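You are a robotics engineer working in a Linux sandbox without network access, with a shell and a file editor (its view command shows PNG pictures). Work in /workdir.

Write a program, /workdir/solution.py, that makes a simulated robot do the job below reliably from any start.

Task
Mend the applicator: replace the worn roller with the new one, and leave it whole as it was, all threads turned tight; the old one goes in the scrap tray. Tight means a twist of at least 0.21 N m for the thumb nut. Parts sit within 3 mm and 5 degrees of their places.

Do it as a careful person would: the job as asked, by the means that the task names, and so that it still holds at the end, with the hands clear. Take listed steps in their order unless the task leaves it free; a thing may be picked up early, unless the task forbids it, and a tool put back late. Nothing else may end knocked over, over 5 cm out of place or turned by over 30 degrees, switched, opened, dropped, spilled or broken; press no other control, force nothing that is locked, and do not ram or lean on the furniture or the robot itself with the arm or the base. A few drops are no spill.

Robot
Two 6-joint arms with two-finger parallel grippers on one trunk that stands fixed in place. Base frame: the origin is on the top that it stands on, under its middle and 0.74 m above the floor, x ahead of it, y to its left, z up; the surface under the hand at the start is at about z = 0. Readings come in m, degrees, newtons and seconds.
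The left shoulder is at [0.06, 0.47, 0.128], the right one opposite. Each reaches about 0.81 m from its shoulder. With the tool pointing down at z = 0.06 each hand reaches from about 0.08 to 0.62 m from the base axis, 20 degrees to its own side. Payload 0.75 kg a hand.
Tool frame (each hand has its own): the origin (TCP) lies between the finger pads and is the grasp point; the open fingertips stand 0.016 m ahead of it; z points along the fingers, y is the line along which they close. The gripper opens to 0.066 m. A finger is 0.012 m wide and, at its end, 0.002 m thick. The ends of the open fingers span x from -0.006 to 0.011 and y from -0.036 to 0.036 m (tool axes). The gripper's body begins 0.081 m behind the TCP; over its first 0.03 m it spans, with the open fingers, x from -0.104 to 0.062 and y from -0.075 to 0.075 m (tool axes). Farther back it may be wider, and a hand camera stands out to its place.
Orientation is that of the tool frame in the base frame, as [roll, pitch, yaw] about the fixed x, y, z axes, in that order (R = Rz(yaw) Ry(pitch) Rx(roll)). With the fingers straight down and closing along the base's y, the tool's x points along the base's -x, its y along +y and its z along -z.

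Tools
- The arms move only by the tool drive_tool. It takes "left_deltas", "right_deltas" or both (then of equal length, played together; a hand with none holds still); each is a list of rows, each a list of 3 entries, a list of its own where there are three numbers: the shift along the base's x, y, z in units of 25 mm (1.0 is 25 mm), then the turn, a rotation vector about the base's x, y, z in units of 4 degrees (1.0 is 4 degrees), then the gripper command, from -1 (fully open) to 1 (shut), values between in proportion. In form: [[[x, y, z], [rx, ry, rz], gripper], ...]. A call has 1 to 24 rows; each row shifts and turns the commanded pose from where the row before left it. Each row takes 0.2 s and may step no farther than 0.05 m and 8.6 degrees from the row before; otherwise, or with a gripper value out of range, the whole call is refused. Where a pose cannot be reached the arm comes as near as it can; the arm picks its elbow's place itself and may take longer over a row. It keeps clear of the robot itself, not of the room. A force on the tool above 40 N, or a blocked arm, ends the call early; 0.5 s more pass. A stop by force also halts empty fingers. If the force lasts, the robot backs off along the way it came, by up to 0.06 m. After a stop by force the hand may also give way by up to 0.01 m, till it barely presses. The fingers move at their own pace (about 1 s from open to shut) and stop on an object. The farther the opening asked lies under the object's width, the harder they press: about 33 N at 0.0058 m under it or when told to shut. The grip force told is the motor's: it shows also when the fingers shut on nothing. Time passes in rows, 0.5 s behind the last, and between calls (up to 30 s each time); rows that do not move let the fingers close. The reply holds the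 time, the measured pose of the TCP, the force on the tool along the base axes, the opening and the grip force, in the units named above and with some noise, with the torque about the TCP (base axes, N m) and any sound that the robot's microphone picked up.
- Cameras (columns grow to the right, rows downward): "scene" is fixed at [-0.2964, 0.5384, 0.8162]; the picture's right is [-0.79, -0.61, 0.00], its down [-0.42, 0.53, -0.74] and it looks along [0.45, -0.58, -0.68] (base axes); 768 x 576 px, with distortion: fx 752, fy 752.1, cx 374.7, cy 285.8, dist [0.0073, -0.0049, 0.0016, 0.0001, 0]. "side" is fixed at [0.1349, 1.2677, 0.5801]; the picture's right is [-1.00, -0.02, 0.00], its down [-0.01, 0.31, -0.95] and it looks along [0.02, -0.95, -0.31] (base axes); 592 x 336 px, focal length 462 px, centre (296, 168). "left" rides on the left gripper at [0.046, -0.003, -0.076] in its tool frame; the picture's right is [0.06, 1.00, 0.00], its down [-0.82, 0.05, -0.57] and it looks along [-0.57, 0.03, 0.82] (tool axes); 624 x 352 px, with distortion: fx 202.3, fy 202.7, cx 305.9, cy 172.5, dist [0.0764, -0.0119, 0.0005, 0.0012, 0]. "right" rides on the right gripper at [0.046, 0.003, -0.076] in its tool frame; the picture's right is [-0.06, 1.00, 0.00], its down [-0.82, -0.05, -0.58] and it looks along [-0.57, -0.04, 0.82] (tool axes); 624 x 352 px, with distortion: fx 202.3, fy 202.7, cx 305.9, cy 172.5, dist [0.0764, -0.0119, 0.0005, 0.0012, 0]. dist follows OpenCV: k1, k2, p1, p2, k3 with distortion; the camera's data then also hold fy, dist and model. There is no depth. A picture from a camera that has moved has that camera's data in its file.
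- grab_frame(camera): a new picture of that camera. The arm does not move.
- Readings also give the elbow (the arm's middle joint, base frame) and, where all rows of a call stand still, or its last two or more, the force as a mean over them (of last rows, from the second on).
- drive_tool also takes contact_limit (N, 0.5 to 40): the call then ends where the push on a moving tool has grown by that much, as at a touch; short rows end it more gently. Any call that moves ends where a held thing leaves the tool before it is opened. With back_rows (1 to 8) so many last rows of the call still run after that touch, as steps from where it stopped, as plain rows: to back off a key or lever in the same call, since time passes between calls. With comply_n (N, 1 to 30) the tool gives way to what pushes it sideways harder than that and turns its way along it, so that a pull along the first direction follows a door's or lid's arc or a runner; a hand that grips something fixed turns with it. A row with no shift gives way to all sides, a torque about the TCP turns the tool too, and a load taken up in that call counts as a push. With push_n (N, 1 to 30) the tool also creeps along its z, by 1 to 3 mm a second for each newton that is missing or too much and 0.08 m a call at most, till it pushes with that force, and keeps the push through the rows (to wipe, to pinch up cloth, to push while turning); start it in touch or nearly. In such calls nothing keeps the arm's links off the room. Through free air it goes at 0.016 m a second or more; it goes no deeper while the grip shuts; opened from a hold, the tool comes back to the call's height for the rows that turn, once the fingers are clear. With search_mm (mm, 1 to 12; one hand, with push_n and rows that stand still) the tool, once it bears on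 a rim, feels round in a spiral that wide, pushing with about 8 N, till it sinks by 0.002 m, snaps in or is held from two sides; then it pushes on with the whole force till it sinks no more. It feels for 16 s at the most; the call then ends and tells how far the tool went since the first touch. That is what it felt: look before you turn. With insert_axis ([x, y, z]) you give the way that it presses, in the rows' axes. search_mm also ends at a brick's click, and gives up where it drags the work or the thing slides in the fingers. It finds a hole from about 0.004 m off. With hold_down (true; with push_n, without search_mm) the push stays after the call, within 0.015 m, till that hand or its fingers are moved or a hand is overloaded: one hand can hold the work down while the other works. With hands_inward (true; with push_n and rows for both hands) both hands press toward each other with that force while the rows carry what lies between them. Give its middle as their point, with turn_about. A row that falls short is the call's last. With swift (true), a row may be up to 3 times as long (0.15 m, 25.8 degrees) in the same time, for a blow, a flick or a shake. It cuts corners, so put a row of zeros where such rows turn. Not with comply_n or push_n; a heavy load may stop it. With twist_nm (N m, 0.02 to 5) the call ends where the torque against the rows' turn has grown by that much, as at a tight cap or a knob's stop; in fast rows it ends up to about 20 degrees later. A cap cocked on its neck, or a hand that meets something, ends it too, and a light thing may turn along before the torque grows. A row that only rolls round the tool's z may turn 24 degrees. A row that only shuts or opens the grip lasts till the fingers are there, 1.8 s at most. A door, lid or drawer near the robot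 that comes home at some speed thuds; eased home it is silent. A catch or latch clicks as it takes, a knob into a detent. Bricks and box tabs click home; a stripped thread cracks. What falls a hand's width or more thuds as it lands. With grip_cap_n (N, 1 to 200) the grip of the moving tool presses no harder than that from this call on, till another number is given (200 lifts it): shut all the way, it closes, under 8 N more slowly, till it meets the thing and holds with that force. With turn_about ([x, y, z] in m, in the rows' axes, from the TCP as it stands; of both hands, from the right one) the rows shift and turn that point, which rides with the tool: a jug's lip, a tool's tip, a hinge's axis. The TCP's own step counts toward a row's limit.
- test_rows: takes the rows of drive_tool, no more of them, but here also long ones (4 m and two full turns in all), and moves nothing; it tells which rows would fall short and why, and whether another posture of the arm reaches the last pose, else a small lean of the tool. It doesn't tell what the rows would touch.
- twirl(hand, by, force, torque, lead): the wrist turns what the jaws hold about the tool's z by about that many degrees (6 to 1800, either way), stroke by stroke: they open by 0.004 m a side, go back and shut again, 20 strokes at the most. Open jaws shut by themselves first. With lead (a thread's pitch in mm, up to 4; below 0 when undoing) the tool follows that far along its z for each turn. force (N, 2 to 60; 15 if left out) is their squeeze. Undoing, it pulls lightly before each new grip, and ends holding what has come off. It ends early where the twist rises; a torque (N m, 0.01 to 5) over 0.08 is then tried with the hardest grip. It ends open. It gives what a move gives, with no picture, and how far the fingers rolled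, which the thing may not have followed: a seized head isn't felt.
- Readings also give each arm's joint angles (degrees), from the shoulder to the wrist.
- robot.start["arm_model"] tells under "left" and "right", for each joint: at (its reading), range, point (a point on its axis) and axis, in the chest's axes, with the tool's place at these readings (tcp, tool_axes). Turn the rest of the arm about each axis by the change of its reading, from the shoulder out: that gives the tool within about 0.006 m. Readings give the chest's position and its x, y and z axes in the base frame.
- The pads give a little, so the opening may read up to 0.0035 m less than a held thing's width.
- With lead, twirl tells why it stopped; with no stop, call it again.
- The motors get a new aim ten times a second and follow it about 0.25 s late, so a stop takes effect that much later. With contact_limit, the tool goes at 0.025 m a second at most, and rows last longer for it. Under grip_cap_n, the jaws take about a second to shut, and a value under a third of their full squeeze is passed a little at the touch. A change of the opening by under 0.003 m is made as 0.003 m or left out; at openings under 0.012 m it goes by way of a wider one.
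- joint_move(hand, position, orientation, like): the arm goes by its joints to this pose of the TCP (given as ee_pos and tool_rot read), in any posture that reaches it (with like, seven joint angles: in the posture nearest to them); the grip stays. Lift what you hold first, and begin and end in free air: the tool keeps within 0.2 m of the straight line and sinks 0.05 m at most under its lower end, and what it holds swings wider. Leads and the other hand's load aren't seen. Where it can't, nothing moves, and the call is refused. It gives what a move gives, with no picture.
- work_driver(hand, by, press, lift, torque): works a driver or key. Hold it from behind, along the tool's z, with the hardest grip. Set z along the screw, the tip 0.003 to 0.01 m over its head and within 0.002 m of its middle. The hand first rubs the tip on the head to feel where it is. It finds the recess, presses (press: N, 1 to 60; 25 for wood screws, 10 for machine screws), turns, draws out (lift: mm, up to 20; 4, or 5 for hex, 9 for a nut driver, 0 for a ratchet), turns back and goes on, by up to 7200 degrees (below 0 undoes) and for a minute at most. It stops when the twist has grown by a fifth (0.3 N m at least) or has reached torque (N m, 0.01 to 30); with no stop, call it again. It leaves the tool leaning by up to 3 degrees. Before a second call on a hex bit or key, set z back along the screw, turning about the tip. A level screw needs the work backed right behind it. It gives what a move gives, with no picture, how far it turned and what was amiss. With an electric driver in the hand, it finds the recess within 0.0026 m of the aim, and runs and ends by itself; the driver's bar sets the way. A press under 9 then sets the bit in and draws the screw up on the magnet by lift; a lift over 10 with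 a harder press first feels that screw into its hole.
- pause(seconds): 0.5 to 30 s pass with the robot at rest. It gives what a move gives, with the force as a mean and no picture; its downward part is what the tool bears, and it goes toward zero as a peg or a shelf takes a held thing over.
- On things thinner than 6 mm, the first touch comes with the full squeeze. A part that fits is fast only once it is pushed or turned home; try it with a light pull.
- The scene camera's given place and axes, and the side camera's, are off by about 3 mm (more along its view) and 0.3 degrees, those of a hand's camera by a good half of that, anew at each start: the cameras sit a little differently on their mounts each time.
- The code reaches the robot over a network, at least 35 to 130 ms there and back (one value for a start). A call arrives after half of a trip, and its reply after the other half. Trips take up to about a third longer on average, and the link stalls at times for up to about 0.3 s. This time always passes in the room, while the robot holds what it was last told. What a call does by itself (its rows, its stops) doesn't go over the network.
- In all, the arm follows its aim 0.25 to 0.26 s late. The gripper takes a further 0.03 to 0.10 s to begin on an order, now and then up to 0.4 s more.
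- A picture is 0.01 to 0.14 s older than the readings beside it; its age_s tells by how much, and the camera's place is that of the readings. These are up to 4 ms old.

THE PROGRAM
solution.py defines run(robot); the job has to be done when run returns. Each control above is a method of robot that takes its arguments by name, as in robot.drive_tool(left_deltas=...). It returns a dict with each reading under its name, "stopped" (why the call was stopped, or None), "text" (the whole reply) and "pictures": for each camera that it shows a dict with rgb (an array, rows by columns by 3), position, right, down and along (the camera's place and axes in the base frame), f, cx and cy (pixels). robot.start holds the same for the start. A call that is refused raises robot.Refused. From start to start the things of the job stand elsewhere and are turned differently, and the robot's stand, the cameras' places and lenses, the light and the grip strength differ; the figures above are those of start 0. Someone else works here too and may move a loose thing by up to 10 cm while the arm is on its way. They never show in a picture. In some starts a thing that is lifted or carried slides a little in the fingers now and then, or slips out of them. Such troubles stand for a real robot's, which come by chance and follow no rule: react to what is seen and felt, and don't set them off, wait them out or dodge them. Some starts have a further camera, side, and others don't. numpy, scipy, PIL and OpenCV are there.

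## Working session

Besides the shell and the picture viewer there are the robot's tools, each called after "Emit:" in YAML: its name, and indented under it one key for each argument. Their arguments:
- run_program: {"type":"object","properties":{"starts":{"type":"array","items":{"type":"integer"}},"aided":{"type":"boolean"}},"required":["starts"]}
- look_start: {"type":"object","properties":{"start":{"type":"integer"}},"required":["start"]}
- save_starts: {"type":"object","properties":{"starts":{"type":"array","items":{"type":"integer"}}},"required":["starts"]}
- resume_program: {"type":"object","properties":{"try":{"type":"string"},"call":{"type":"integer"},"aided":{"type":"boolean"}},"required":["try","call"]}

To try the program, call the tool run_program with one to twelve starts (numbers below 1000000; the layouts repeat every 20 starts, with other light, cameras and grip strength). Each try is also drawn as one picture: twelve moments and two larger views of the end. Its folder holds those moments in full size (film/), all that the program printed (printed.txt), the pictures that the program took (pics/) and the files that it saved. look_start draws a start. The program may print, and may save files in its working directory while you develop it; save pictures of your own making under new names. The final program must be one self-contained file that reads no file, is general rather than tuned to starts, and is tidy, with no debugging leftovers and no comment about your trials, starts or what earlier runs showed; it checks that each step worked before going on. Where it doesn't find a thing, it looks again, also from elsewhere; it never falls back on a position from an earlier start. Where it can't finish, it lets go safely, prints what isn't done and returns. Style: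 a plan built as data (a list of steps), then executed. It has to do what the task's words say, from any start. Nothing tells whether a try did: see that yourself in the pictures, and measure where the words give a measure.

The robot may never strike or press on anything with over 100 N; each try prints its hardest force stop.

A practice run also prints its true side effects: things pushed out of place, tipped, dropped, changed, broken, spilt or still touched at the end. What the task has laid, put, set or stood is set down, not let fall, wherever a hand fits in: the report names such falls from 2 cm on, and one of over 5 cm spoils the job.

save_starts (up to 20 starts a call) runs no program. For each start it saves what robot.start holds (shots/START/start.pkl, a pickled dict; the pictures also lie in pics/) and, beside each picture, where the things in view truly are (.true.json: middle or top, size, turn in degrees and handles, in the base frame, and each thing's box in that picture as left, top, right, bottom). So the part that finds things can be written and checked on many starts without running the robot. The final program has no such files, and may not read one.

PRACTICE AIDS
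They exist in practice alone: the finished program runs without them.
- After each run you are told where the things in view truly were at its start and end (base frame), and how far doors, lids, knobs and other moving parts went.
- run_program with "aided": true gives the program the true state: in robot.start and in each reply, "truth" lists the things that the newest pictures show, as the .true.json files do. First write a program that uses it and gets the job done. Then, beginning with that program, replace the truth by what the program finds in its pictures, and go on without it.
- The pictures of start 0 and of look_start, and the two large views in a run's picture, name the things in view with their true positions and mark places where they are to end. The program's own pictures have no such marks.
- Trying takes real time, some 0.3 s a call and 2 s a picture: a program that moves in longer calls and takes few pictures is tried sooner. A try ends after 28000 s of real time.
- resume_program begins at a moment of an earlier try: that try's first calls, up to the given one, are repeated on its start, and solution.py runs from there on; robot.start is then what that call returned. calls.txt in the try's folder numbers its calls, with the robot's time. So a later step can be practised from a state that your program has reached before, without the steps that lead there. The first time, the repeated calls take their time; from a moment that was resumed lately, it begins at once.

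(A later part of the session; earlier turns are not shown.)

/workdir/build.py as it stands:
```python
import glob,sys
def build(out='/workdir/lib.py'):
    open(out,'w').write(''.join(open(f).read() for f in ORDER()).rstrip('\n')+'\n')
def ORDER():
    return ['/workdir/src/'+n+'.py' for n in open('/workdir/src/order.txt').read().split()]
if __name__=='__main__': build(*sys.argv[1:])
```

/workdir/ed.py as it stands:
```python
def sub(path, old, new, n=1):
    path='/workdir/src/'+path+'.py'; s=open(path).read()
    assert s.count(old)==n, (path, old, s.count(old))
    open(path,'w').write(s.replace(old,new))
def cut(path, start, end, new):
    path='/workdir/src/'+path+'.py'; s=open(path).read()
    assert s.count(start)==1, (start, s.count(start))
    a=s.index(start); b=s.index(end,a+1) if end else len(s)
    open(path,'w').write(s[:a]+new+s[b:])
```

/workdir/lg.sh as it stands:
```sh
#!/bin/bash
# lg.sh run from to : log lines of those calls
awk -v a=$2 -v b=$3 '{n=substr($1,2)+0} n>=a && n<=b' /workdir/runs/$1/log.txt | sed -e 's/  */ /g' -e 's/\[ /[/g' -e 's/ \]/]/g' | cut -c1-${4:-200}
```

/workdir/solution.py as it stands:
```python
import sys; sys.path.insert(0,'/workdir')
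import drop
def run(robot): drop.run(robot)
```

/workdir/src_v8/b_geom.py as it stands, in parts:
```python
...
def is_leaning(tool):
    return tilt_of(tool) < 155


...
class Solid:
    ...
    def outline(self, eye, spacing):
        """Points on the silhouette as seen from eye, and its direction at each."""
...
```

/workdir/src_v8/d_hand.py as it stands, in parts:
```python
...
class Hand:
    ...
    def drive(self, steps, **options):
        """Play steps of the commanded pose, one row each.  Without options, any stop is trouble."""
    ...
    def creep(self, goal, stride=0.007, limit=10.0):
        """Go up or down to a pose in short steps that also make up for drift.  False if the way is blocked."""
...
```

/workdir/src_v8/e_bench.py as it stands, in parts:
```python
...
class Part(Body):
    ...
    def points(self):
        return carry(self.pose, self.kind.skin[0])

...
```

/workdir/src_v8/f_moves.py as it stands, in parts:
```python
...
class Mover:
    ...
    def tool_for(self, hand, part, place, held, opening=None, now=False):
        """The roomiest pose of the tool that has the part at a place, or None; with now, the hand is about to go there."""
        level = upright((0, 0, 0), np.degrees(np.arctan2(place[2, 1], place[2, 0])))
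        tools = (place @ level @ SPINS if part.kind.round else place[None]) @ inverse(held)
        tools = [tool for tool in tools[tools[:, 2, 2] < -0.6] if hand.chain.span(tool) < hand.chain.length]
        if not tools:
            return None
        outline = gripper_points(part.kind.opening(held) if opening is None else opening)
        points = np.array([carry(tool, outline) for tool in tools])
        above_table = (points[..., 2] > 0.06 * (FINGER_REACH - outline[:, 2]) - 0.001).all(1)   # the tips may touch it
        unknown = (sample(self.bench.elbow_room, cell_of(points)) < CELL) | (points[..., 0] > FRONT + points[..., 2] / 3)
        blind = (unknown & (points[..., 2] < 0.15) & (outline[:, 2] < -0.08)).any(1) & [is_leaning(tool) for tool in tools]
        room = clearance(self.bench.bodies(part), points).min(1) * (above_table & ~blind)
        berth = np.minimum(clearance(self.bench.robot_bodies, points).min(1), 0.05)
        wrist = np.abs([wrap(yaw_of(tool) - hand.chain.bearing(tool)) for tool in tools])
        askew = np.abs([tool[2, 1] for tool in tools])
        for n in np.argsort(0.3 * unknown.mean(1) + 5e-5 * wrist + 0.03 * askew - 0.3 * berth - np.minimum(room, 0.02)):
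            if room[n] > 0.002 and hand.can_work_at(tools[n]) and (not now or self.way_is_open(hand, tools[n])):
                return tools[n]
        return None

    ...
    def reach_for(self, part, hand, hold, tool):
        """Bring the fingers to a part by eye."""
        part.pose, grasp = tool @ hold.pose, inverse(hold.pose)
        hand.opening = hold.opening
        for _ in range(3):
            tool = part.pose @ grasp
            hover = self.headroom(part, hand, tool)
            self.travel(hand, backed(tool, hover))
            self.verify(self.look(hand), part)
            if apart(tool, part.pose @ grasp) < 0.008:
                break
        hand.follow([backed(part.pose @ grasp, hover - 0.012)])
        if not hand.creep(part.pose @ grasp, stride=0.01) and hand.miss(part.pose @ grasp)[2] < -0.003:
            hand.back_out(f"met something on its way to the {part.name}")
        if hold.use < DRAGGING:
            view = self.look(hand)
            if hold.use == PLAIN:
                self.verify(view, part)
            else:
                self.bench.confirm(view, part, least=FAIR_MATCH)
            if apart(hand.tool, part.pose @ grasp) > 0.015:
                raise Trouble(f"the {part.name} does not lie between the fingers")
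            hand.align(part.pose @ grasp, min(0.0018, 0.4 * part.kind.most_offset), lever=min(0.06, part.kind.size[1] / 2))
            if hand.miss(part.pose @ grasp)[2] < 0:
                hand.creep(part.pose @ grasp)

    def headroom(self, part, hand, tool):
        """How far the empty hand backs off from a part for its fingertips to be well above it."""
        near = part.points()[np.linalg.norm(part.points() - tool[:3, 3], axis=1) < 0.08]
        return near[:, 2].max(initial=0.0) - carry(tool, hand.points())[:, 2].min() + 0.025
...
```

```bash
cd /workdir && ./lg.sh 022_start80 553 700 190 | grep -v "sight\|confirm \(second\|first\|worn\|scrap\|side\)\|recover" | head -70
```

```text
[553 704] !! DROP new roller []
[553 712] T: x: the new roller slipped out of the fingers
[563 720] creep True 9 miss [0.1 0.4 0.3 -0.2 -0.2 0.] l tool [300. 105.8 184.2] yaw -155 lean 3.7 q6 99 lag [-1.5 2.8 12.3] w 0.016 F [3.4 -5.2 0.1] T 0.0
[564 725] travel miss [-1.9 2.2 0.8 -0.7 -0.8 0.4] l tool [251.9 359.9 249.2] yaw -0 lean 1.1 q6 -29 lag [-1.9 2.2 0.7] w 0.016 F [3.2 -1.9 2.7] T -0.01
[566 729] travel miss [0.9 -3.7 3.8 -0.8 -0.4 -0.1] l tool [298.8 111.4 186.2] yaw -65 lean 0.9 q6 9 lag [0.8 -3.6 3.7] w 0.0659 F [-3.1 4.4 -2.9] T 0.02
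[567 729] hunt new roller 0.0 | true [345 255 21] d [-47.6 -148.4 121.8] tilt 3.2/90 yaw 11.0
[568 733] travel miss [0.1 -0. 4.7 -0.7 -0.3 -0.1] l tool [299.5 107.7 185.3] yaw -155 lean 0.8 q6 99 lag [0.1 0. 4.6] w 0.0659 F [1.5 -0.7 1.8] T 0.04
[569 733] hunt new roller 0.0 | true [345 255 21] d [-47.6 -148.4 121.8] tilt 3.2/90 yaw 11.0
[570 739] travel miss [-2.3 1.4 -0.3 -0.7 -0.6 0.4] l tool [252.3 360.6 250.3] yaw -0 lean 0.9 q6 -30 lag [-2.3 1.4 -0.4] w 0.0659 F [3.5 -2.2 1.8] T -0.02
[571 739] hunt new roller 0.77 loose [350.3 229.2 21.] | true [345 255 21] d [-1.9 0.7 0.] tilt 90.0/90 yaw 11.0
[572 744] travel miss [2.2 -1.5 1.3 -0.9 -0.6 -0.2] l tool [343.1 258.3 188.7] yaw -54 lean 1.1 q6 18 lag [2.1 -1.5 1.3] w 0.0659 F [-2. 1.2 0.2] T 0.03
[573 744] hunt new roller 0.74 loose [352.8 229.1 20.9] | true [345 255 21] d [0.3 0.6 -0.] tilt 90.0/90 yaw 11.0
[574 752] travel miss [-0.8 1.4 0.4 -0.7 -0.5 0.4] l tool [250.8 360.6 249.6] yaw -0 lean 0.9 q6 -30 lag [-0.8 1.4 0.3] w 0.0659 F [2.7 -1.8 2.8] T -0.03
[575 754] travel miss [-5.8 -1.2 1.6 0.4 0.2 -0.] r tool [302.9 -418.8 188.4] yaw -0 lean 0.4 q6 12 lag [-5.8 -1.4 1.5] w 0.0657 F [-0.1 0.4 2.5] T 0.01
[576 754] hunt first nut 0.99 loose [296.3 -419.5 5.6] | true [295 -420 9] d [-0.9 -0.6 5.6] tilt 0.0/0 yaw -106.0
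[577 757] travel miss [-6.5 -0.9 4.8 0.3 -0.6 -0.1] r tool [302.9 -418.6 185.2] yaw 25 lean 0.7 q6 -13 lag [-6.5 -1.1 4.9] w 0.0657 F [3.7 1. 1.] T -0.04
[578 757] hunt first nut 0.98 loose [297. -420. 5.7] | true [295 -420 9] d [-0.2 -1. 5.7] tilt 0.0/0 yaw -106.0
[579 762] travel miss [-6.7 2.2 5.1 1.3 0.5 -0.2] r tool [2.4 -182.2 184.9] yaw 0 lean 1.3 q6 101 lag [-6.9 2.3 5.3] w 0.0657 F [1. -3.5 0.1] T -0.01
[580 762] hunt worn roller 0.93 loose [-4.6 -179.6 0.] | true [-6 -181 28] d [-0.9 0.3 0.] tilt 0.1/0 yaw 124.0
[581 765] travel miss [-7.3 1.1 5.5 1.3 0.6 0.3] r tool [2.7 -180.7 184.5] yaw 25 lean 1.4 q6 77 lag [-7.4 1.1 5.6] w 0.0657 F [0.6 -2.4 -2.2] T -0.02
[582 765] hunt worn roller 0.91 loose [-4.6 -179.7 0.] | true [-6 -181 28] d [-0.9 0.2 0.] tilt 0.1/0 yaw 124.0
[582 765] reach_for new roller l use 2 cost 0.0035 open 0.064 lean 20 askew 0 tilt 90
[583 769] travel miss [-3.4 0.6 5.5 0.6 -0.3 -0.] r tool [253.2 -362.3 244.4] yaw 0 lean 0.7 q6 30 lag [-3.4 0.5 5.5] w 0.0657 F [-3.4 -1. -2.7] T -0.01
[584 773] travel miss [1.1 -0.6 -3.4 -0.6 -0.1 0.1] l tool [343.3 272.9 89.1] yaw -79 lean 19.4 q6 65 lag [1. -0.7 -3.4] w 0.0659 F [-0.7 -0.2 2.9] T -0.03
[585 773] confirm new roller True 149 0.99 ag 0.90 at [352.3 230.3 16.7] d [-0.5 1.2 -4.2 -0.1 0. 0.2] | true [345 255 21] d [-0.3 1.8 -4.3] tilt 90.1/90 yaw 11.0
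[591 778] creep False 5 miss [-4.1 2.1 -13.2 0.3 1.5 0.1] l tool [347.9 271.4 29.9] yaw -79 lean 20.8 q6 74 lag [-0.4 3.5 -10.4] w 0.0659 F [-9.7 2.5 19.7] T 0.63
[591 778] T: x: the left hand met something on its way to the new roller
[596 782] creep True 5 miss [-1.1 -0.2 -0.1 -0.3 -1.2 -0.4] l tool [348.3 271.5 60.] yaw -79 lean 20.2 q6 68 lag [4.9 -2.5 7.6] w 0.0659 F [0.9 -0.3 -3.9] T 0.05
[597 786] travel miss [1.3 -0.4 4.1 -0.8 -1.4 0.5] l tool [248.7 362.5 245.9] yaw -0 lean 1.6 q6 -30 lag [1.3 -0.4 4.] w 0.0659 F [0.6 -0.3 -1.9] T 0.01
[598 786] confirm new roller True 73 0.88 ag 0.91 at [353.4 228.7 16.6] d [1.1 -1.6 -0.1 0.2 0.1 -0.3] | true [345 255 21] d [0.9 0.2 -4.3] tilt 89.8/90 yaw 11.0
[599 789] travel miss [-5.6 -0.3 0.8 0.4 0.1 0.2] r tool [302.6 -419.7 189.2] yaw -0 lean 0.4 q6 12 lag [-5.6 -0.5 0.8] w 0.0657 F [-0.2 -0.4 2.5] T 0.0
[600 789] hunt first nut 0.98 loose [296.4 -419.7 6.1] | true [295 -420 9] d [-0.9 -0.7 6.1] tilt 0.0/0 yaw -106.0
[601 792] travel miss [-6.9 -0.5 4.5 0.2 -0.5 -0.1] r tool [303.2 -419.2 185.6] yaw 25 lean 0.5 q6 -13 lag [-6.8 -0.6 4.5] w 0.0657 F [3.8 1.5 1.2] T -0.04
[602 792] hunt first nut 0.99 loose [296.8 -420. 6.4] | true [295 -420 9] d [-0.4 -1. 6.4] tilt 0.0/0 yaw -106.0
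[603 797] travel miss [-6.9 2. 4.1 1.3 0.4 -0.2] r tool [2.2 -181.7 185.9] yaw 0 lean 1.4 q6 101 lag [-7.1 2.1 4.3] w 0.0657 F [0.5 -3.7 -2.8] T 0.02
[604 797] hunt worn roller 0.93 loose [-4.6 -179.8 0.] | true [-6 -181 28] d [-0.9 0.2 0.] tilt 0.1/0 yaw 124.0
[605 799] travel miss [-7.3 1. 4.9 1.2 0.6 0.5] r tool [2.6 -180.7 185.1] yaw 24 lean 1.3 q6 77 lag [-7.4 1. 5.] w 0.0657 F [0.2 0.2 0.5] T 0.0
[606 799] hunt worn roller 0.92 loose [-4.6 -179.8 0.] | true [-6 -181 28] d [-0.9 0.2 0.] tilt 0.1/0 yaw 124.0
[606 799] reach_for new roller l use 2 cost 0.0035 open 0.064 lean 20 askew 0 tilt 90
[607 804] travel miss [-3.6 1.4 6.1 0.4 -0.2 0.1] r tool [253.5 -363.2 243.9] yaw -0 lean 0.5 q6 30 lag [-3.6 1.4 6.2] w 0.0657 F [-2.4 -0.7 -2.9] T -0.01
[608 808] travel miss [1.4 -2.1 -1.9 -0.1 -0.6 0.2] l tool [343.7 274. 81.7] yaw 101 lean 19.6 q6 -114 lag [1.4 -2.2 -1.8] w 0.0659 F [0.7 -0.2 2.7] T -0.07
[609 808] confirm new roller True 124 1.00 ag 0.97 at [350.9 230.8 17.] d [-2.5 2. 0.3 0.4 -1.7 0.3] | true [345 255 21] d [-1.7 2.2 -3.9] tilt 89.7/90 yaw 11.0
[615 813] !! stopped in row 1 (left hand): the force on the tool passed its limit at 40 N (the readings are from after the stop); the commanded pose is now the measured one []
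[615 814] T: x: the left hand was stopped in row 1 (left hand): the force on the tool passed its limit at 40 N (the readings are from after the stop); the commanded pose is now the measured 
[619 817] creep True 4 miss [-0.2 0. 0.8 -0.3 -0.5 0.1] l tool [344.9 270.8 59.5] yaw 101 lean 20.5 q6 -112 lag [1.5 -2.1 8.] w 0.0659 F [0.2 -0.2 -2.7] T 0.04
[620 822] travel miss [-2.5 1.1 3.9 0.1 -1.5 0.1] l tool [252.5 361. 246.1] yaw -0 lean 1.5 q6 -30 lag [-2.4 1.1 3.9] w 0.0659 F [0.6 -0.1 -2.1] T -0.01
[621 822] confirm new roller True 73 0.89 ag 0.90 at [353. 228.8 17.2] d [2.1 -1.9 0.2 -0.1 -0. -0.2] | true [345 255 21] d [0.5 0.3 -3.7] tilt 89.9/90 yaw 11.0
[622 825] travel miss [-5.2 0.6 2.2 0.2 0.2 0.2] r tool [302. -420.6 187.8] yaw -0 lean 0.2 q6 12 lag [-5.2 0.5 2.1] w 0.0657 F [-0.4 0.2 2.8] T 0.01
[623 825] hunt first nut 0.98 loose [296.3 -419.5 6.1] | true [295 -420 9] d [-0.9 -0.6 6.1] tilt 0.0/0 yaw -106.0
[624 828] travel miss [-6.8 1.4 5.7 0.1 -0.7 0.2] r tool [303.1 -420.9 184.3] yaw 25 lean 0.7 q6 -13 lag [-6.7 1.3 5.8] w 0.0657 F [3.2 -0.2 0.6] T 0.0
[625 828] hunt first nut 0.98 loose [296.9 -420.2 6.2] | true [295 -420 9] d [-0.3 -1.3 6.2] tilt 0.0/0 yaw -106.0
[626 832] travel miss [-7.3 4. 5.3 1.2 0.4 0.2] r tool [2.6 -183.8 184.7] yaw -0 lean 1.2 q6 102 lag [-7.5 4. 5.4] w 0.0657 F [1.5 -3.7 -0.7] T -0.04
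[627 832] hunt worn roller 0.93 loose [-4.7 -179.7 0.] | true [-6 -181 28] d [-1. 0.3 0.] tilt 0.1/0 yaw 124.0
[628 835] travel miss [-6.7 3.8 6.5 0.9 0.6 0.6] r tool [2. -183.5 183.5] yaw 24 lean 1.1 q6 77 lag [-6.9 3.8 6.6] w 0.0657 F [0.6 -1.7 -0.4] T -0.04
[629 835] hunt worn roller 0.94 loose [-4.5 -179.8 0.] | true [-6 -181 28] d [-0.8 0.2 0.] tilt 0.1/0 yaw 124.0
[629 835] reach_for new roller l use 2 cost 0.0035 open 0.064 lean 20 askew 0 tilt 90
[630 840] travel miss [-1.1 2. 6.7 0.6 -0.3 0.1] r tool [250.9 -363.7 243.3] yaw -0 lean 0.7 q6 30 lag [-1.1 2. 6.7] w 0.0657 F [-2.7 -1.6 -3.1] T 0.04
[631 844] travel miss [-0.5 0.2 -2.8 -0.1 -1.1 -0.2] l tool [351.3 240.4 83.2] yaw -79 lean 20.5 q6 32 lag [-0.4 0.2 -2.7] w 0.0659 F [0.6 0.1 3.1] T 0.06
[632 844] confirm new roller True 128 1.00 ag 0.96 at [342.2 284.1 18.] d [-0.2 0.3 0.7 -0.7 0.7 0.2] | true [345 255 21] d [0.4 0.6 -2.8] tilt 89.6/90 yaw 11.0
[638 849] creep False 5 miss [-3.1 1.9 -12.9 0.3 1.2 -1.9] l tool [353.8 239. 31.2] yaw -77 lean 19.0 q6 29 lag [0.4 7.7 -12.1] w 0.0655 F [-8.3 1.3 20.] T -0.07
[638 849] T: x: the left hand met something on its way to the new roller
[643 852] creep True 5 miss [-1.4 0.8 0.3 -0.7 -0.9 -0.4] l tool [355.1 238.2 61.] yaw -77 lean 19.8 q6 30 lag [1.4 -1.5 11.] w 0.0659 F [0.8 -0.8 -2.1] T -0.03
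[644 856] travel miss [-4. 2.3 -0.3 -0.1 -0.9 0.4] l tool [254. 359.8 250.3] yaw -0 lean 0.9 q6 -30 lag [-3.9 2.3 -0.3] w 0.0659 F [4.3 -2.2 2.] T 0.0
[645 856] confirm new roller True 72 0.86 ag 0.90 at [342. 283.9 17.9] d [-0.2 -0.2 -0.1 0.4 0.1 -0.] | true [345 255 21] d [0.2 0.4 -3.1] tilt 89.9/90 yaw 11.0
[646 859] travel miss [-2.3 1.7 2.7 0.4 0.3 0.1] r tool [299.2 -421.9 187.3] yaw -0 lean 0.5 q6 12 lag [-2.3 1.6 2.6] w 0.0657 F [0.8 -0.4 2.1] T 0.0
[647 859] hunt first nut 0.98 loose [296.4 -419.7 5.8] | true [295 -420 9] d [-0.9 -0.7 5.8] tilt 0.0/0 yaw -106.0
[648 862] travel miss [-4. 1.8 4.8 0.1 -0.1 0.] r tool [300.4 -421.5 185.3] yaw 25 lean 0.1 q6 -13 lag [-3.9 1.7 4.8] w 0.0657 F [0.1 0.3 -0.2] T 0.04
[649 862] hunt first nut 0.98 loose [296.8 -420.2 6.1] | true [295 -420 9] d [-0.5 -1.3 6.1] tilt 0.0/0 yaw -106.0
[650 867] travel miss [-6.4 5.8 7. 1.2 0.6 0.1] r tool [1.9 -185.6 183.] yaw -0 lean 1.3 q6 102 lag [-6.6 5.8 7.] w 0.0657 F [0.6 -3.9 -1.1] T 0.04
[651 867] hunt worn roller 0.91 loose [-4.5 -179.7 0.] | true [-6 -181 28] d [-0.8 0.3 0.] tilt 0.1/0 yaw 124.0
```

```bash
cd /workdir && ./lg.sh 022_start83 450 510 190 | grep -v "sight\|recover" | head -50
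```

```text
[454 578] creep True 4 miss [0.1 -0.2 -0.9 -0.1 -0.2 -0.6] r tool [266.7 -348.5 24.3] yaw -89 lean 51.0 q6 159 lag [0.8 -0.2 -0.] w 0.0534 F [0. 0.9 2.5] T -0.09
[455 578] confirm first nut False 48 0.45 ag 0.40 at [266.8 -369.6 17.4] d [0. 0. 0. 0. 0. 0.] | true [271 -364 9] d [-4.4 -1.2 7.5] tilt 96.1/0 yaw 112.0
[456 579] creep True 1 miss [0.8 1.1 0.5 0.2 -0.4 -0.6] r tool [266. -349.9 22.8] yaw -89 lean 51.2 q6 159 lag [1.6 1. 0.4] w 0.0534 F [-1.9 -2.3 1.8] T 0.04
[457 581] take first nut foot [-8. -0. 18.5] axis [40.4 0.] r tool [266. -350.2 22.7] yaw -90 lean 51.2 q6 160 lag [1.6 1.3 0.5] w 0.0276 F [-2.9 -2.1 1.7] T 0.06
[460 583] creep True 3 miss [0.1 0.3 -0.8 0.3 -0.4 0.1] r tool [266. -350.4 31.5] yaw -90 lean 51.6 q6 159 lag [2.2 3.9 5.4] w 0.0276 F [0.5 0. -4.] T 0.06
[461 583] stopover ([296.0, -360.0, 0.0], 0, 0) cpu 0.4
[463 588] travel miss [0.1 -0.1 0.1 0.1 -0.1 -0.7] r tool [294.1 -367.1 93.7] yaw -104 lean 44.7 q6 60 lag [0. -0.2 0.] w 0.0276 F [0.6 -0.8 2.] T 0.09
[464 588] load True 37 0.63 ag 0.93 foot [-7.4 -0.1 20.3] axis [39.8 0.] d [0.6 -0.1 1.8 0. 0.8 0.] | true [271 -364 9] d [24.6 1.3 72.8] tilt 0.7/0 yaw 112.0
[464 588] bare True [296. -360. 0.] 0
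[468 593] creep True 3 miss [0.7 -1.3 -0.8 -0.2 -0.1 -0.2] r tool [293.3 -367.3 25.6] yaw -104 lean 44.2 q6 40 lag [0.5 -1.6 -2.1] w 0.0276 F [0. -0.5 1.5] T 0.09
[472 596] creep False 4 miss [-0.2 0.6 -15.1 -0.2 0.3 0.6] r tool [293.9 -369.1 14.9] yaw -105 lean 44.3 q6 35 lag [-0.4 0.5 -2.8] w 0.0276 F [-3.2 -3.9 13.9] T 0.02
[476 596] confirm first nut True 67 0.88 ag 0.99 at [295.5 -361.4 -4.6] d [-0.7 -0.9 -4.6 0. -0. -0.] | true [271 -364 9] d [24.3 -2. -4.6] tilt 0.0/0 yaw 112.0
[476 596] reach_for first nut r use 0 cost 0.0 open 0.053 lean 0 askew 0 tilt 0
[478 609] travel miss [-0.4 0.4 -1.2 0.1 -0.2 -0.2] r tool [295.9 -361.9 55.6] yaw 89 lean 0.2 q6 -64 lag [-0.4 0.4 -1.2] w 0.0525 F [0.2 0.7 1.6] T 0.01
[479 609] confirm first nut True 68 0.86 ag 0.98 at [295.6 -359.5 -4.5] d [0.1 2. 0.1 0. -0. 0.] | true [271 -364 9] d [24.3 -0. -4.5] tilt 0.0/0 yaw 112.0
[484 614] creep True 4 miss [0.2 -0.5 -0.8 -0.1 -0.1 -0.2] r tool [295.4 -358.9 16.7] yaw 89 lean 0.1 q6 -63 lag [-0. 0.2 -1.9] w 0.0525 F [0.1 0.4 2.6] T 0.01
[485 614] confirm first nut True 72 0.69 ag 0.97 at [295.9 -359.2 -5.5] d [0.3 0.2 -1. -0. -0. 0.] | true [271 -364 9] d [24.6 0.2 -5.5] tilt 0.0/0 yaw 112.0
[487 617] creep False 2 miss [0.5 -0.6 -1.3 0. -0. -0.3] r tool [295.3 -358.7 16.3] yaw 89 lean 0.0 q6 -63 lag [0.9 -0.7 -4.4] w 0.0534 F [-5.3 -1.7 22.6] T 0.08
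[488 617] !! stopped in row 1 (right hand): the force on the tool passed its limit at 40 N (the readings are from after the stop); the commanded pose is now the measured one []
[488 618] T: x: the right hand was stopped in row 1 (right hand): the force on the tool passed its limit at 40 N (the readings are from after the stop); the commanded pose is now the measure
[493 622] creep True 4 miss [-0.5 0.2 0.1 0.1 0.3 0.3] r tool [287.9 -358.8 47.] yaw 89 lean 1.2 q6 -62 lag [-1.5 2.5 5.9] w 0.0546 F [0.7 -0.2 -4.6] T -0.05
[494 626] travel miss [-5.4 -0.1 3.7 1.8 -0.3 -0.2] r tool [255.3 -361.7 246.3] yaw 0 lean 1.9 q6 31 lag [-5.4 -0.1 4.] w 0.0546 F [-0.2 -0.3 -3.4] T 0.03
[495 626] confirm side plate True 248 1.00 ag 0.97 at [-4.5 -144.3 0.5] d [-0. -0.1 0.2 0. 0. -0.] | true [-4 -147 5] d [-0.7 -1.8 0.5] tilt 0.1/0 yaw 44.61/-46.0
[495 626] confirm first nut False 8 0.16 ag 0.27 at [295.9 -359.2 -5.5] d [0. 0. 0. 0. 0. 0.] | true [271 -364 9] d [24.6 0.2 -5.5] tilt 0.0/0 yaw 112.0
[495 626] confirm second nut True 49 0.96 ag 0.98 at [308. -419.7 0.5] d [0. 0. -0.1 -0. 0. -0.] | true [308 -424 9] d [-0.2 -0.2 0.5] tilt 0.0/0 yaw -99.0
[495 626] confirm worn roller True 99 0.95 ag 0.95 at [77.9 -130.6 -3.2] d [0.1 0.2 -0.5 0. 0. -0.] | true [77 -136 28] d [0.7 0.9 -3.2] tilt 0.0/0 yaw -78.0
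[495 626] confirm new roller True 104 1.00 ag 0.86 at [79.8 -58.8 -1.2] d [0.1 0.3 -0.4 0. 0. 0.] | true [80 -63 28] d [-0.4 -0.4 -1.2] tilt 0.0/180 yaw -36.0
[495 626] confirm scrap tray True 204 0.76 ag 0.91 at [191.3 164.7 3.5] d [-0.8 -1.9 2.1 0. -0. -0.] | true [194 163 18] d [-2.9 -2.9 3.] tilt 0.0/0 yaw 11.97/102.0
[496 630] travel miss [-5. -0.8 -2. 1.5 0.6 -0.] r tool [300.8 -358.4 192.] yaw -1 lean 1.6 q6 28 lag [-4.8 -0.9 -1.8] w 0.0657 F [-0.4 0. 1.4] T 0.01
[497 630] hunt first nut 0.95 loose [293.5 -358.4 0.] | true [271 -364 9] d [22.3 1. 0.] tilt 0.0/0 yaw 112.0
[498 633] travel miss [-5.8 -1.3 2.1 1.4 0.1 0.1] r tool [299.3 -357.2 187.9] yaw 25 lean 1.5 q6 2 lag [-5.7 -1.3 2.4] w 0.0657 F [3.9 2. 1.8] T -0.02
[499 633] hunt first nut 0.99 loose [293.7 -359. 0.] | true [271 -364 9] d [22.4 0.4 0.] tilt 0.0/0 yaw 112.0
[499 633] reach_for first nut r use 0 cost 0.0 open 0.053 lean 0 askew 0 tilt 0
[500 639] travel miss [-4.4 -0.7 -2.6 1.1 -1.4 -0.5] r tool [298.1 -358.3 61.7] yaw -81 lean 1.8 q6 107 lag [-4.3 -0.9 -2.4] w 0.0525 F [0.8 1. 2.1] T 0.0
[501 639] confirm first nut True 59 0.76 ag 0.97 at [294.6 -357. -2.5] d [0.9 2. -2.5 -0. -0. -0.] | true [271 -364 9] d [23.3 2.5 -2.5] tilt 0.0/0 yaw 112.0
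[506 644] creep True 4 miss [0.4 -0.8 -0.1 0.2 -0.4 -0.2] r tool [294.2 -356.2 18.1] yaw -81 lean 0.5 q6 108 lag [-3.9 -1.5 -2.5] w 0.0525 F [0.7 0.1 2.1] T 0.05
[507 644] confirm first nut False 42 0.38 ag 0.85 at [294.6 -357. -2.5] d [0. 0. 0. 0. 0. 0.] | true [271 -364 9] d [23.3 2.5 -2.5] tilt 0.0/0 yaw 112.0
[507 644] T: x: the first nut is not where it was
```

```bash
cd /workdir && cat > e4.py <<'E'
from ed import *
sub('f_moves','''        blind = (unknown & (points[..., 2] < 0.15) & (outline[:, 2] < -0.08)).any(1) & [is_leaning(tool) for tool in tools]
''','''        low = points[..., 2] < np.array([[0.15 if is_leaning(tool) else 0.09] for tool in tools])
        blind = (unknown & low & (outline[:, 2] < -0.08)).any(1)      # the gripper's body might meet something unknown
''')
sub('f_moves','''                hand.creep(part.pose @ grasp)

''','''                hand.creep(part.pose @ grasp)
            if hand.force[2] > 10:      # the fingertips bear on the table
                hand.drive([np.r_[0, 0, 0.004, 0, 0, 0]])

''')
E
PYTHONPATH=. python3 e4.py && python3 build.py; (timeout 570 python3 fake.py 0 > /tmp/o0.txt 2>&1 &) ; timeout 570 python3 fdrop.py 8 iabg > /tmp/o8.txt 2>&1; cat /tmp/o0.txt | tail -5; cat /tmp/o8.txt
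```

```text
[474 612] DONE cpu 156
[180 248] DONE cpu 59
i new roller True 211 306 t 107 cpu 46 []
!! FAKE touch fixed right [  61. -149.  168.] -7
!! FAKE touch fixed right [  60. -147.  167.] -9
a new roller True 306 406 t 110 cpu 42 []
b new roller True 406 504 t 115 cpu 38 []
g new roller True 504 599 t 105 cpu 31 []
```

```bash
cd /workdir && grep -n "FAKE touch" -B8 fake.py | head -30; awk '{n=substr($1,2)+0} n>=306 && n<=406' /tmp/f8/log.txt | grep "reach_for\|stopover\|travel" | cut -c1-170
```

```text
84-            elif p:
85-                p.pose=s.true(h)@h.held
86-                fl=.004*lies_in(p,s.parts[-1])
87-                lo=p.points()[:,2].min()
88-                if lo<fl: h.F=3600*(fl-lo); h.read=raised(h.read,fl-lo); p.pose=s.true(h)@h.held
89-                if s.drop and s.drop(s,h,p): h.load=None; h.w=0; stopped='the thing left the tool'; break
90-            pts=carry(s.true(h),gripper_points(h.w))
91-            for b in [s.frame]+s.parts+s.fixed:
92:                if b is not p and b.distance(pts).min()<-.003: print('!! FAKE touch',getattr(b,'name','fixed'),side,(s.true(h)[:3,3]*1e3).round(),round(b.distance(pts).min()*1e3))
[309 391]  travel miss [ 0.   0.1  0.   0.   0.  -0. ] r tool [  48.5 -148.1  190. ] yaw 0 lean 0.0 q6 92 lag [ 0.  0. -0.] w 0.066 F [0. 0. 0.] T 0.0
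[311 394]  travel miss [ 0.   0.1  0.   0.   0.  -0. ] r tool [  75.2 -175.4  190. ] yaw 65 lean 0.0 q6 22 lag [ 0.  0. -0.] w 0.066 F [0. 0. 0.] T 0.0
[313 396]  travel miss [ 0.   0.1  0.   0.   0.  -0. ] r tool [  80.1 -191.9  190. ] yaw -0 lean 0.0 q6 86 lag [ 0.  0. -0.] w 0.066 F [0. 0. 0.] T 0.0
[315 396]  reach_for new roller r use 2 cost 0.0075 open 0.064 lean 15 askew 15 tilt 90
[317 404]  travel miss [-0.   0.1 -0.   0.   0.  -0. ] r tool [  50.7 -126.1   89.3] yaw -140 lean 15.0 q6 -121 lag [ 0.  0. -0.] w 0.064 F [0. 0. 0.] T 0.0
[330 413]  stopover ([-32.0, -132.0, 21.0], 0, 90) cpu 0.4
[332 416]  travel miss [ 0.   0.1 -0.   0.   0.  -0. ] r tool [  11.9 -132.1  102.1] yaw -180 lean 0.3 q6 -81 lag [ 0.  0. -0.] w 0.04 F [0. 0. 0.] T 0.0
[345 426]  reach_for new roller r use 1 cost 0.0038 open 0.064 lean 45 askew 0 tilt 90
[346 429]  travel miss [ 0.   0.1 -0.  -0.   0.   0. ] r tool [  14.2 -132.    86.1] yaw -180 lean 45.2 q6 -127 lag [ 0.  0. -0.] w 0.064 F [0. 0. 0.] T 0.0
[359 438]  stopover ([-4.0, -132.0, 0.0], 0, 0) cpu 0.4
[361 442]  travel miss [-0.  0. -0.  0.  0. -0.] r tool [  -5.9 -131.5  121.3] yaw 165 lean 45.2 q6 -41 lag [ 0.  0. -0.] w 0.04 F [0. 0. 0.] T 0.0
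[374 452]  reach_for new roller r use 0 cost 0.0 open 0.064 lean 0 askew 0 tilt 0
[376 459]  travel miss [-0.   0.1 -0.   0.   0.  -0. ] r tool [  -4.  -132.    97.1] yaw -93 lean 0.0 q6 -166 lag [ 0.  0. -0.] w 0.064 F [0. 0. 0.] T 0.0
[389 475]  travel miss [ 0.   0.1  0.   0.   0.  -0. ] r tool [ 180.1 -210.4  150. ] yaw 60 lean 0.0 q6 5 lag [ 0.  0. -0.] w 0.04 F [0. 0. 0.] T 0.0
[391 475]  stopover ([-4.0, -132.0, 0.0], 0, 0) cpu 0.4
[394 483]  travel miss [-0.   0.1  0.   0.   0.  -0. ] r tool [  -3.9 -132.   119. ] yaw -90 lean 0.0 q6 -169 lag [ 0.  0. -0.] w 0.04 F [0. 0. 0.] T 0.0
```

```bash
cd /workdir && python3 build.py solution.py && cp -r src src_v9 && python3 - <<'E'
import ast,re,collections
s=open('solution.py').read(); t=ast.parse(s)
names=[n.name for n in ast.walk(t) if isinstance(n,(ast.FunctionDef,ast.ClassDef))]
names+=[x.id for n in t.body if isinstance(n,ast.Assign) for tg in n.targets for x in ast.walk(tg) if isinstance(x,ast.Name)]
names+=[a.asname or a.name for n in t.body if isinstance(n,(ast.Import,ast.ImportFrom)) for a in n.names]
attrs={n.attr for n in ast.walk(t) if isinstance(n,ast.Attribute) and isinstance(n.ctx,ast.Store)}
for n in set(names)|attrs:
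    if len(re.findall(r'\b'+n+r'\b',s))<2: print('unused',n)
L=s.split('\n'); print(len(L),'lines; >120:',sum(len(l)>120 for l in L),'max',max(map(len,L)))
print([l for l in L if re.search(r'open\(|print\(|import |trial|start \d|earlier|debug|TODO',l) and not re.search(r'\btrials?\b.*[=(]|[=(].*\btrials?\b',l)])
for i,l in enumerate(L):
    if len(l)>122: print(i+1,len(l),l.strip()[:70])
E
grep -n "#" solution.py | cut -c1-170
```

```text
2055 lines; >120: 22 max 131
['from contextlib import suppress', 'from dataclasses import dataclass, field', 'from functools import cached_property', 'from itertools import islice, product', 'import cv2', 'import numpy as np', 'from scipy.optimize import least_squares', 'from scipy.spatial.transform import Rotation', '    def footprint(self):', '                           DRAGGING, 1 + abs(point[1])) for point in self.footprint()[::4]]', '        feet = carry(place, kind.footprint() + kind.middle) * (1, 1, 0)', '            feet = spots[:, None] + carry(upright((0, 0, 0), yaw), part.kind.footprint())', '    def way_is_open(self, hand, goal):', '                    and hand.can_work_at(tool) and self.way_is_open(hand, tool)):', '            if room[n] > 0.002 and hand.can_work_at(tools[n]) and (not now or self.way_is_open(hand, tools[n])):', '                print(f"Trouble in the step to {step.what}: {trouble}")', '            print("Not done: " + "; ".join(left.what for left in PLAN[number:]) + ".")', '    print("The applicator is mended, and the worn roller is in the scrap tray.")']
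328 123 rows = np.array([(*row, TINT_NUMBER[solid.tint]) for solid in self.sol
378 126 *[mark("hole", height, (0.0, 0.0), 0.004) for height in (0.0, 0.018)]]
550 125 beside = pitch * cv2.distanceTransform((owner != 0).astype(np.uint8).r
572 131 column, row = np.moveaxis(np.clip(np.rint(self.pixels(spots) / 2), 0, 
895 131 return {f"{self.side}_deltas": [[(step[:3] / ROW_SHIFT).tolist(), (ste
1339 124 steps[:, :3, :3] = Rotation.from_euler("XYZ", scale * dice.normal(0, w
1349 123 """Seek a part anywhere in the picture: on its seat, standing or falle
1352 123 places = [place for level in levels for place in self.sightings(view, 
1365 124 for guess in [part.seat] * (part.seat is not None) + places + [spun(pl
1577 123 """The roomiest pose of the tool that has the part at a place, or None
1623 125 and self.grip_for(part, rest, place, use) and self.tool_to_put(hand, r
1651 123 hand.align(part.pose @ grasp, min(0.0018, 0.4 * part.kind.most_offset)
1848 124 hand.creep(raised(self.line_up(hand, place, offset), -0.001), stride=0
1862 123 return hand.wound(fingers_down((*nut.seat[:2, 3], nut.pose[2, 3] + NUT
18:# ---------------------------------------------------------------- poses
115:# ---------------------------------------------------------------- solid models
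126:    sharp: bool = True      # whether its outline is exact enough to be measured
265:# ---------------------------------------------------------------- what the things look like
267:TINTS = {   # brightness, warmth and greenness relative to the table, and the spread of each
285:EDGE_NOISE = 0.7    # pixels
286:GOOD_MATCH = 0.35   # least product of the shares of outline and of colour that must be as modelled
287:FAIR_MATCH = 0.55   # the same, for a picture from which a part shows poorly
288:CLEAR_MATCH = 0.75  # from this product on there is no doubt
290:STUD_Y, PIN_Y = 0.115, 0.06             # from the middle of the applicator, along its row of pins
294:# A hold is good for fitting a part, for standing it up, for turning it part way, for lifting it out or for sliding it.
296:# How far the tool leans from a round part's axis (degrees), and how much farther back the fingers then stay.
303:    pose: np.ndarray        # of the part, in the tool frame
304:    opening: float          # of the fingers round it
313:    tint: str               # the colour by which it is sought
316:    grip: float = 0.0       # how high over its foot the pads squeeze it
317:    depth: float = 0.0      # how far ahead of the tool point that is
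318:    most_lean: float = 0.0  # how far the tool may lean from its axis when it is fitted
319:    most_offset: float = 0.02   # and how far beside the fingers its middle may then lie
409:# The outline of the finger on the tool's +y side, with y counted from its pad; its second to
410:# fourth sides are exact, the rest only covers what the finger hides.
413:FINGER_REACH = 0.016    # from the tool point to the fingertips
427:# ---------------------------------------------------------------- pictures
486:    edges: int = 0          # outline points that were found
487:    share: float = 0.0      # their share of those that should show
488:    doubt: np.ndarray = field(default_factory=lambda: np.eye(6) * 1e6)     # covariance of the step
700:# ---------------------------------------------------------------- one arm
704:MOST_LAG = 0.011                        # how far beside its command the joints' friction can hold a free hand
705:FRICTION = np.array([8.0, 8.0, 5.0])    # N that it can add to the force reading
720:    # Beyond these angles the arm is too straight, too folded or too twisted to be steered well.
728:        self.signs = np.r_[np.sign(axes[0, 2]), 1, 1, 1, 1, -np.sign(axes[5, 2])]     # so that both arms count alike
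825:        self.load = self.held = None        # the part that it holds, and that part's pose in the tool frame
891:    # -- moving
1032:    # -- seeing
1098:# ---------------------------------------------------------------- the bench and the things on it
1100:FRONT = 0.35    # the hands keep short of this where they can; farther ahead the cameras see poorly
1126:        self.fell = False       # whether it has yet to be picked up after a fall
1127:        self.searches = 0       # how often in a row it has been sought in vain
1180:        self.elbow_room = np.zeros(GRID.shape[:2], np.float32)     # distance to where unknown things may stand
1256:    # -- finding things
1419:# ---------------------------------------------------------------- looking, fetching and setting down
1421:SAFE_LEVEL = 0.13       # fingertips and loads travel above this height
1422:LOOK_LEVEL = 0.19       # height of the tool point for a picture from above
1423:TRUNK_BERTH = 0.18      # how far from the trunk the tool goes round it
1443:    # -- travelling
1493:    # -- looking
1574:    # -- choosing grips and places
1585:        above_table = (points[..., 2] > 0.06 * (FINGER_REACH - outline[:, 2]) - 0.001).all(1)   # the tips may touch it
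1588:        blind = (unknown & low & (outline[:, 2] < -0.08)).any(1)      # the gripper's body might meet something unknown
1627:    # -- picking up and setting down
1654:            if hand.force[2] > 10:      # the fingertips bear on the table
1770:# ---------------------------------------------------------------- the job
1772:WRIST_END = 165.0       # the last joint turns from here to the opposite angle in one stroke
1774:SEATED_TWIST, TIGHT_TWIST = 0.12, 0.42      # N m; the latter leaves a margin for the wrist's friction
1775:AIM_OFFSETS = [(0, 0), (0, 0), (1, 0), (-1, 0), (0, 1), (0, -1)]    # mm, for one attempt after another
1818:    # -- fitting parts onto pins and studs
1858:    # -- the thumb nuts
1978:    # -- running the plan
```

```bash
cd /workdir && awk 'length>120{print FILENAME":"FNR": "$0}' src/*.py
```

```text
src/b2_model.py:65:         rows = np.array([(*row, TINT_NUMBER[solid.tint]) for solid in self.solids for row in solid.skin(self.size[0] / 9)])
src/b2_model.py:115:             *[mark("hole", height, (0.0, 0.0), 0.004) for height in (0.0, 0.018)]], "dark", (0.031, 0.031, 0.018), round=True,
src/b_geom.py:246:             depth[near[first]], tints[near[first]], owner[near[first]] = distance[first], TINT_NUMBER[solid.tint], number
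src/c_view.py:125:         beside = pitch * cv2.distanceTransform((owner != 0).astype(np.uint8).reshape(grid.shape[1:]), cv2.DIST_L2, 3).ravel()
src/c_view.py:147:             column, row = np.moveaxis(np.clip(np.rint(self.pixels(spots) / 2), 0, (shape[1] - 1, shape[0] - 1)).astype(int), -1, 0)
src/d_hand.py:197:         return {f"{self.side}_deltas": [[(step[:3] / ROW_SHIFT).tolist(), (step[3:] / ROW_TURN).tolist(), grip] for step in steps]}
src/e_bench.py:62:         return self.seat is not None and tilt_of(self.pose) < 4 and (np.abs(gap(self.pose, self.seat)[:3]) < leeway).all()
src/e_bench.py:229:         fixed = [gap for body, gap in gaps.items() if getattr(body, "state", SEATED) == SEATED] + [points[..., 2].min(1)]
src/e_bench.py:243:             steps[:, :3, :3] = Rotation.from_euler("XYZ", scale * dice.normal(0, wobble, (len(scale), 3)), True).as_matrix()
src/e_bench.py:253:         """Seek a part anywhere in the picture: on its seat, standing or fallen.  How well it shows, or 0 if it doesn't."""
src/e_bench.py:256:         places = [place for level in levels for place in self.sightings(view, kind, level, others, 3 if kind.round else 2)]
src/e_bench.py:269:         for guess in [part.seat] * (part.seat is not None) + places + [spun(place, 90) for place in places if kind is TRAY]:
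src/f_moves.py:38:             outward = [np.maximum(TRUNK_BERTH / np.hypot(*tool[:2, 3]) - 1, 0) * tool[:3, 3] * (1, 1, 0) for tool in way]
src/f_moves.py:160:         """The roomiest pose of the tool that has the part at a place, or None; with now, the hand is about to go there."""
src/f_moves.py:169:         unknown = (sample(self.bench.elbow_room, cell_of(points)) < CELL) | (points[..., 0] > FRONT + points[..., 2] / 3)
src/f_moves.py:186:         """A hand, hold and tool pose of this use or better for a part at its origin; plain ones also reach the place."""
src/f_moves.py:202:         spots = [spot for spot in islice(self.bench.free_places(part, near[:3, 3]), 120) if apart(spot, part.pose) > 0.03]
src/f_moves.py:206:                         and self.grip_for(part, rest, place, use) and self.tool_to_put(hand, release, now=True) is not None):
src/f_moves.py:234:             hand.align(part.pose @ grasp, min(0.0018, 0.4 * part.kind.most_offset), lever=min(0.06, part.kind.size[1] / 2))
src/f_moves.py:248:             return sum(clearance(self.bench.bodies(part), part.points()[::5] + share * shift).min() for share in (0.2, 1))
src/g_job.py:80:                 hand.creep(raised(self.line_up(hand, place, offset), -0.001), stride=0.005 if part.kind is PLATE else 0.008)
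src/g_job.py:94:         return hand.wound(fingers_down((*nut.seat[:2, 3], nut.pose[2, 3] + NUT_HOLD.pose[2, 3]), yaw_of(hand.tool)), wrist)
```

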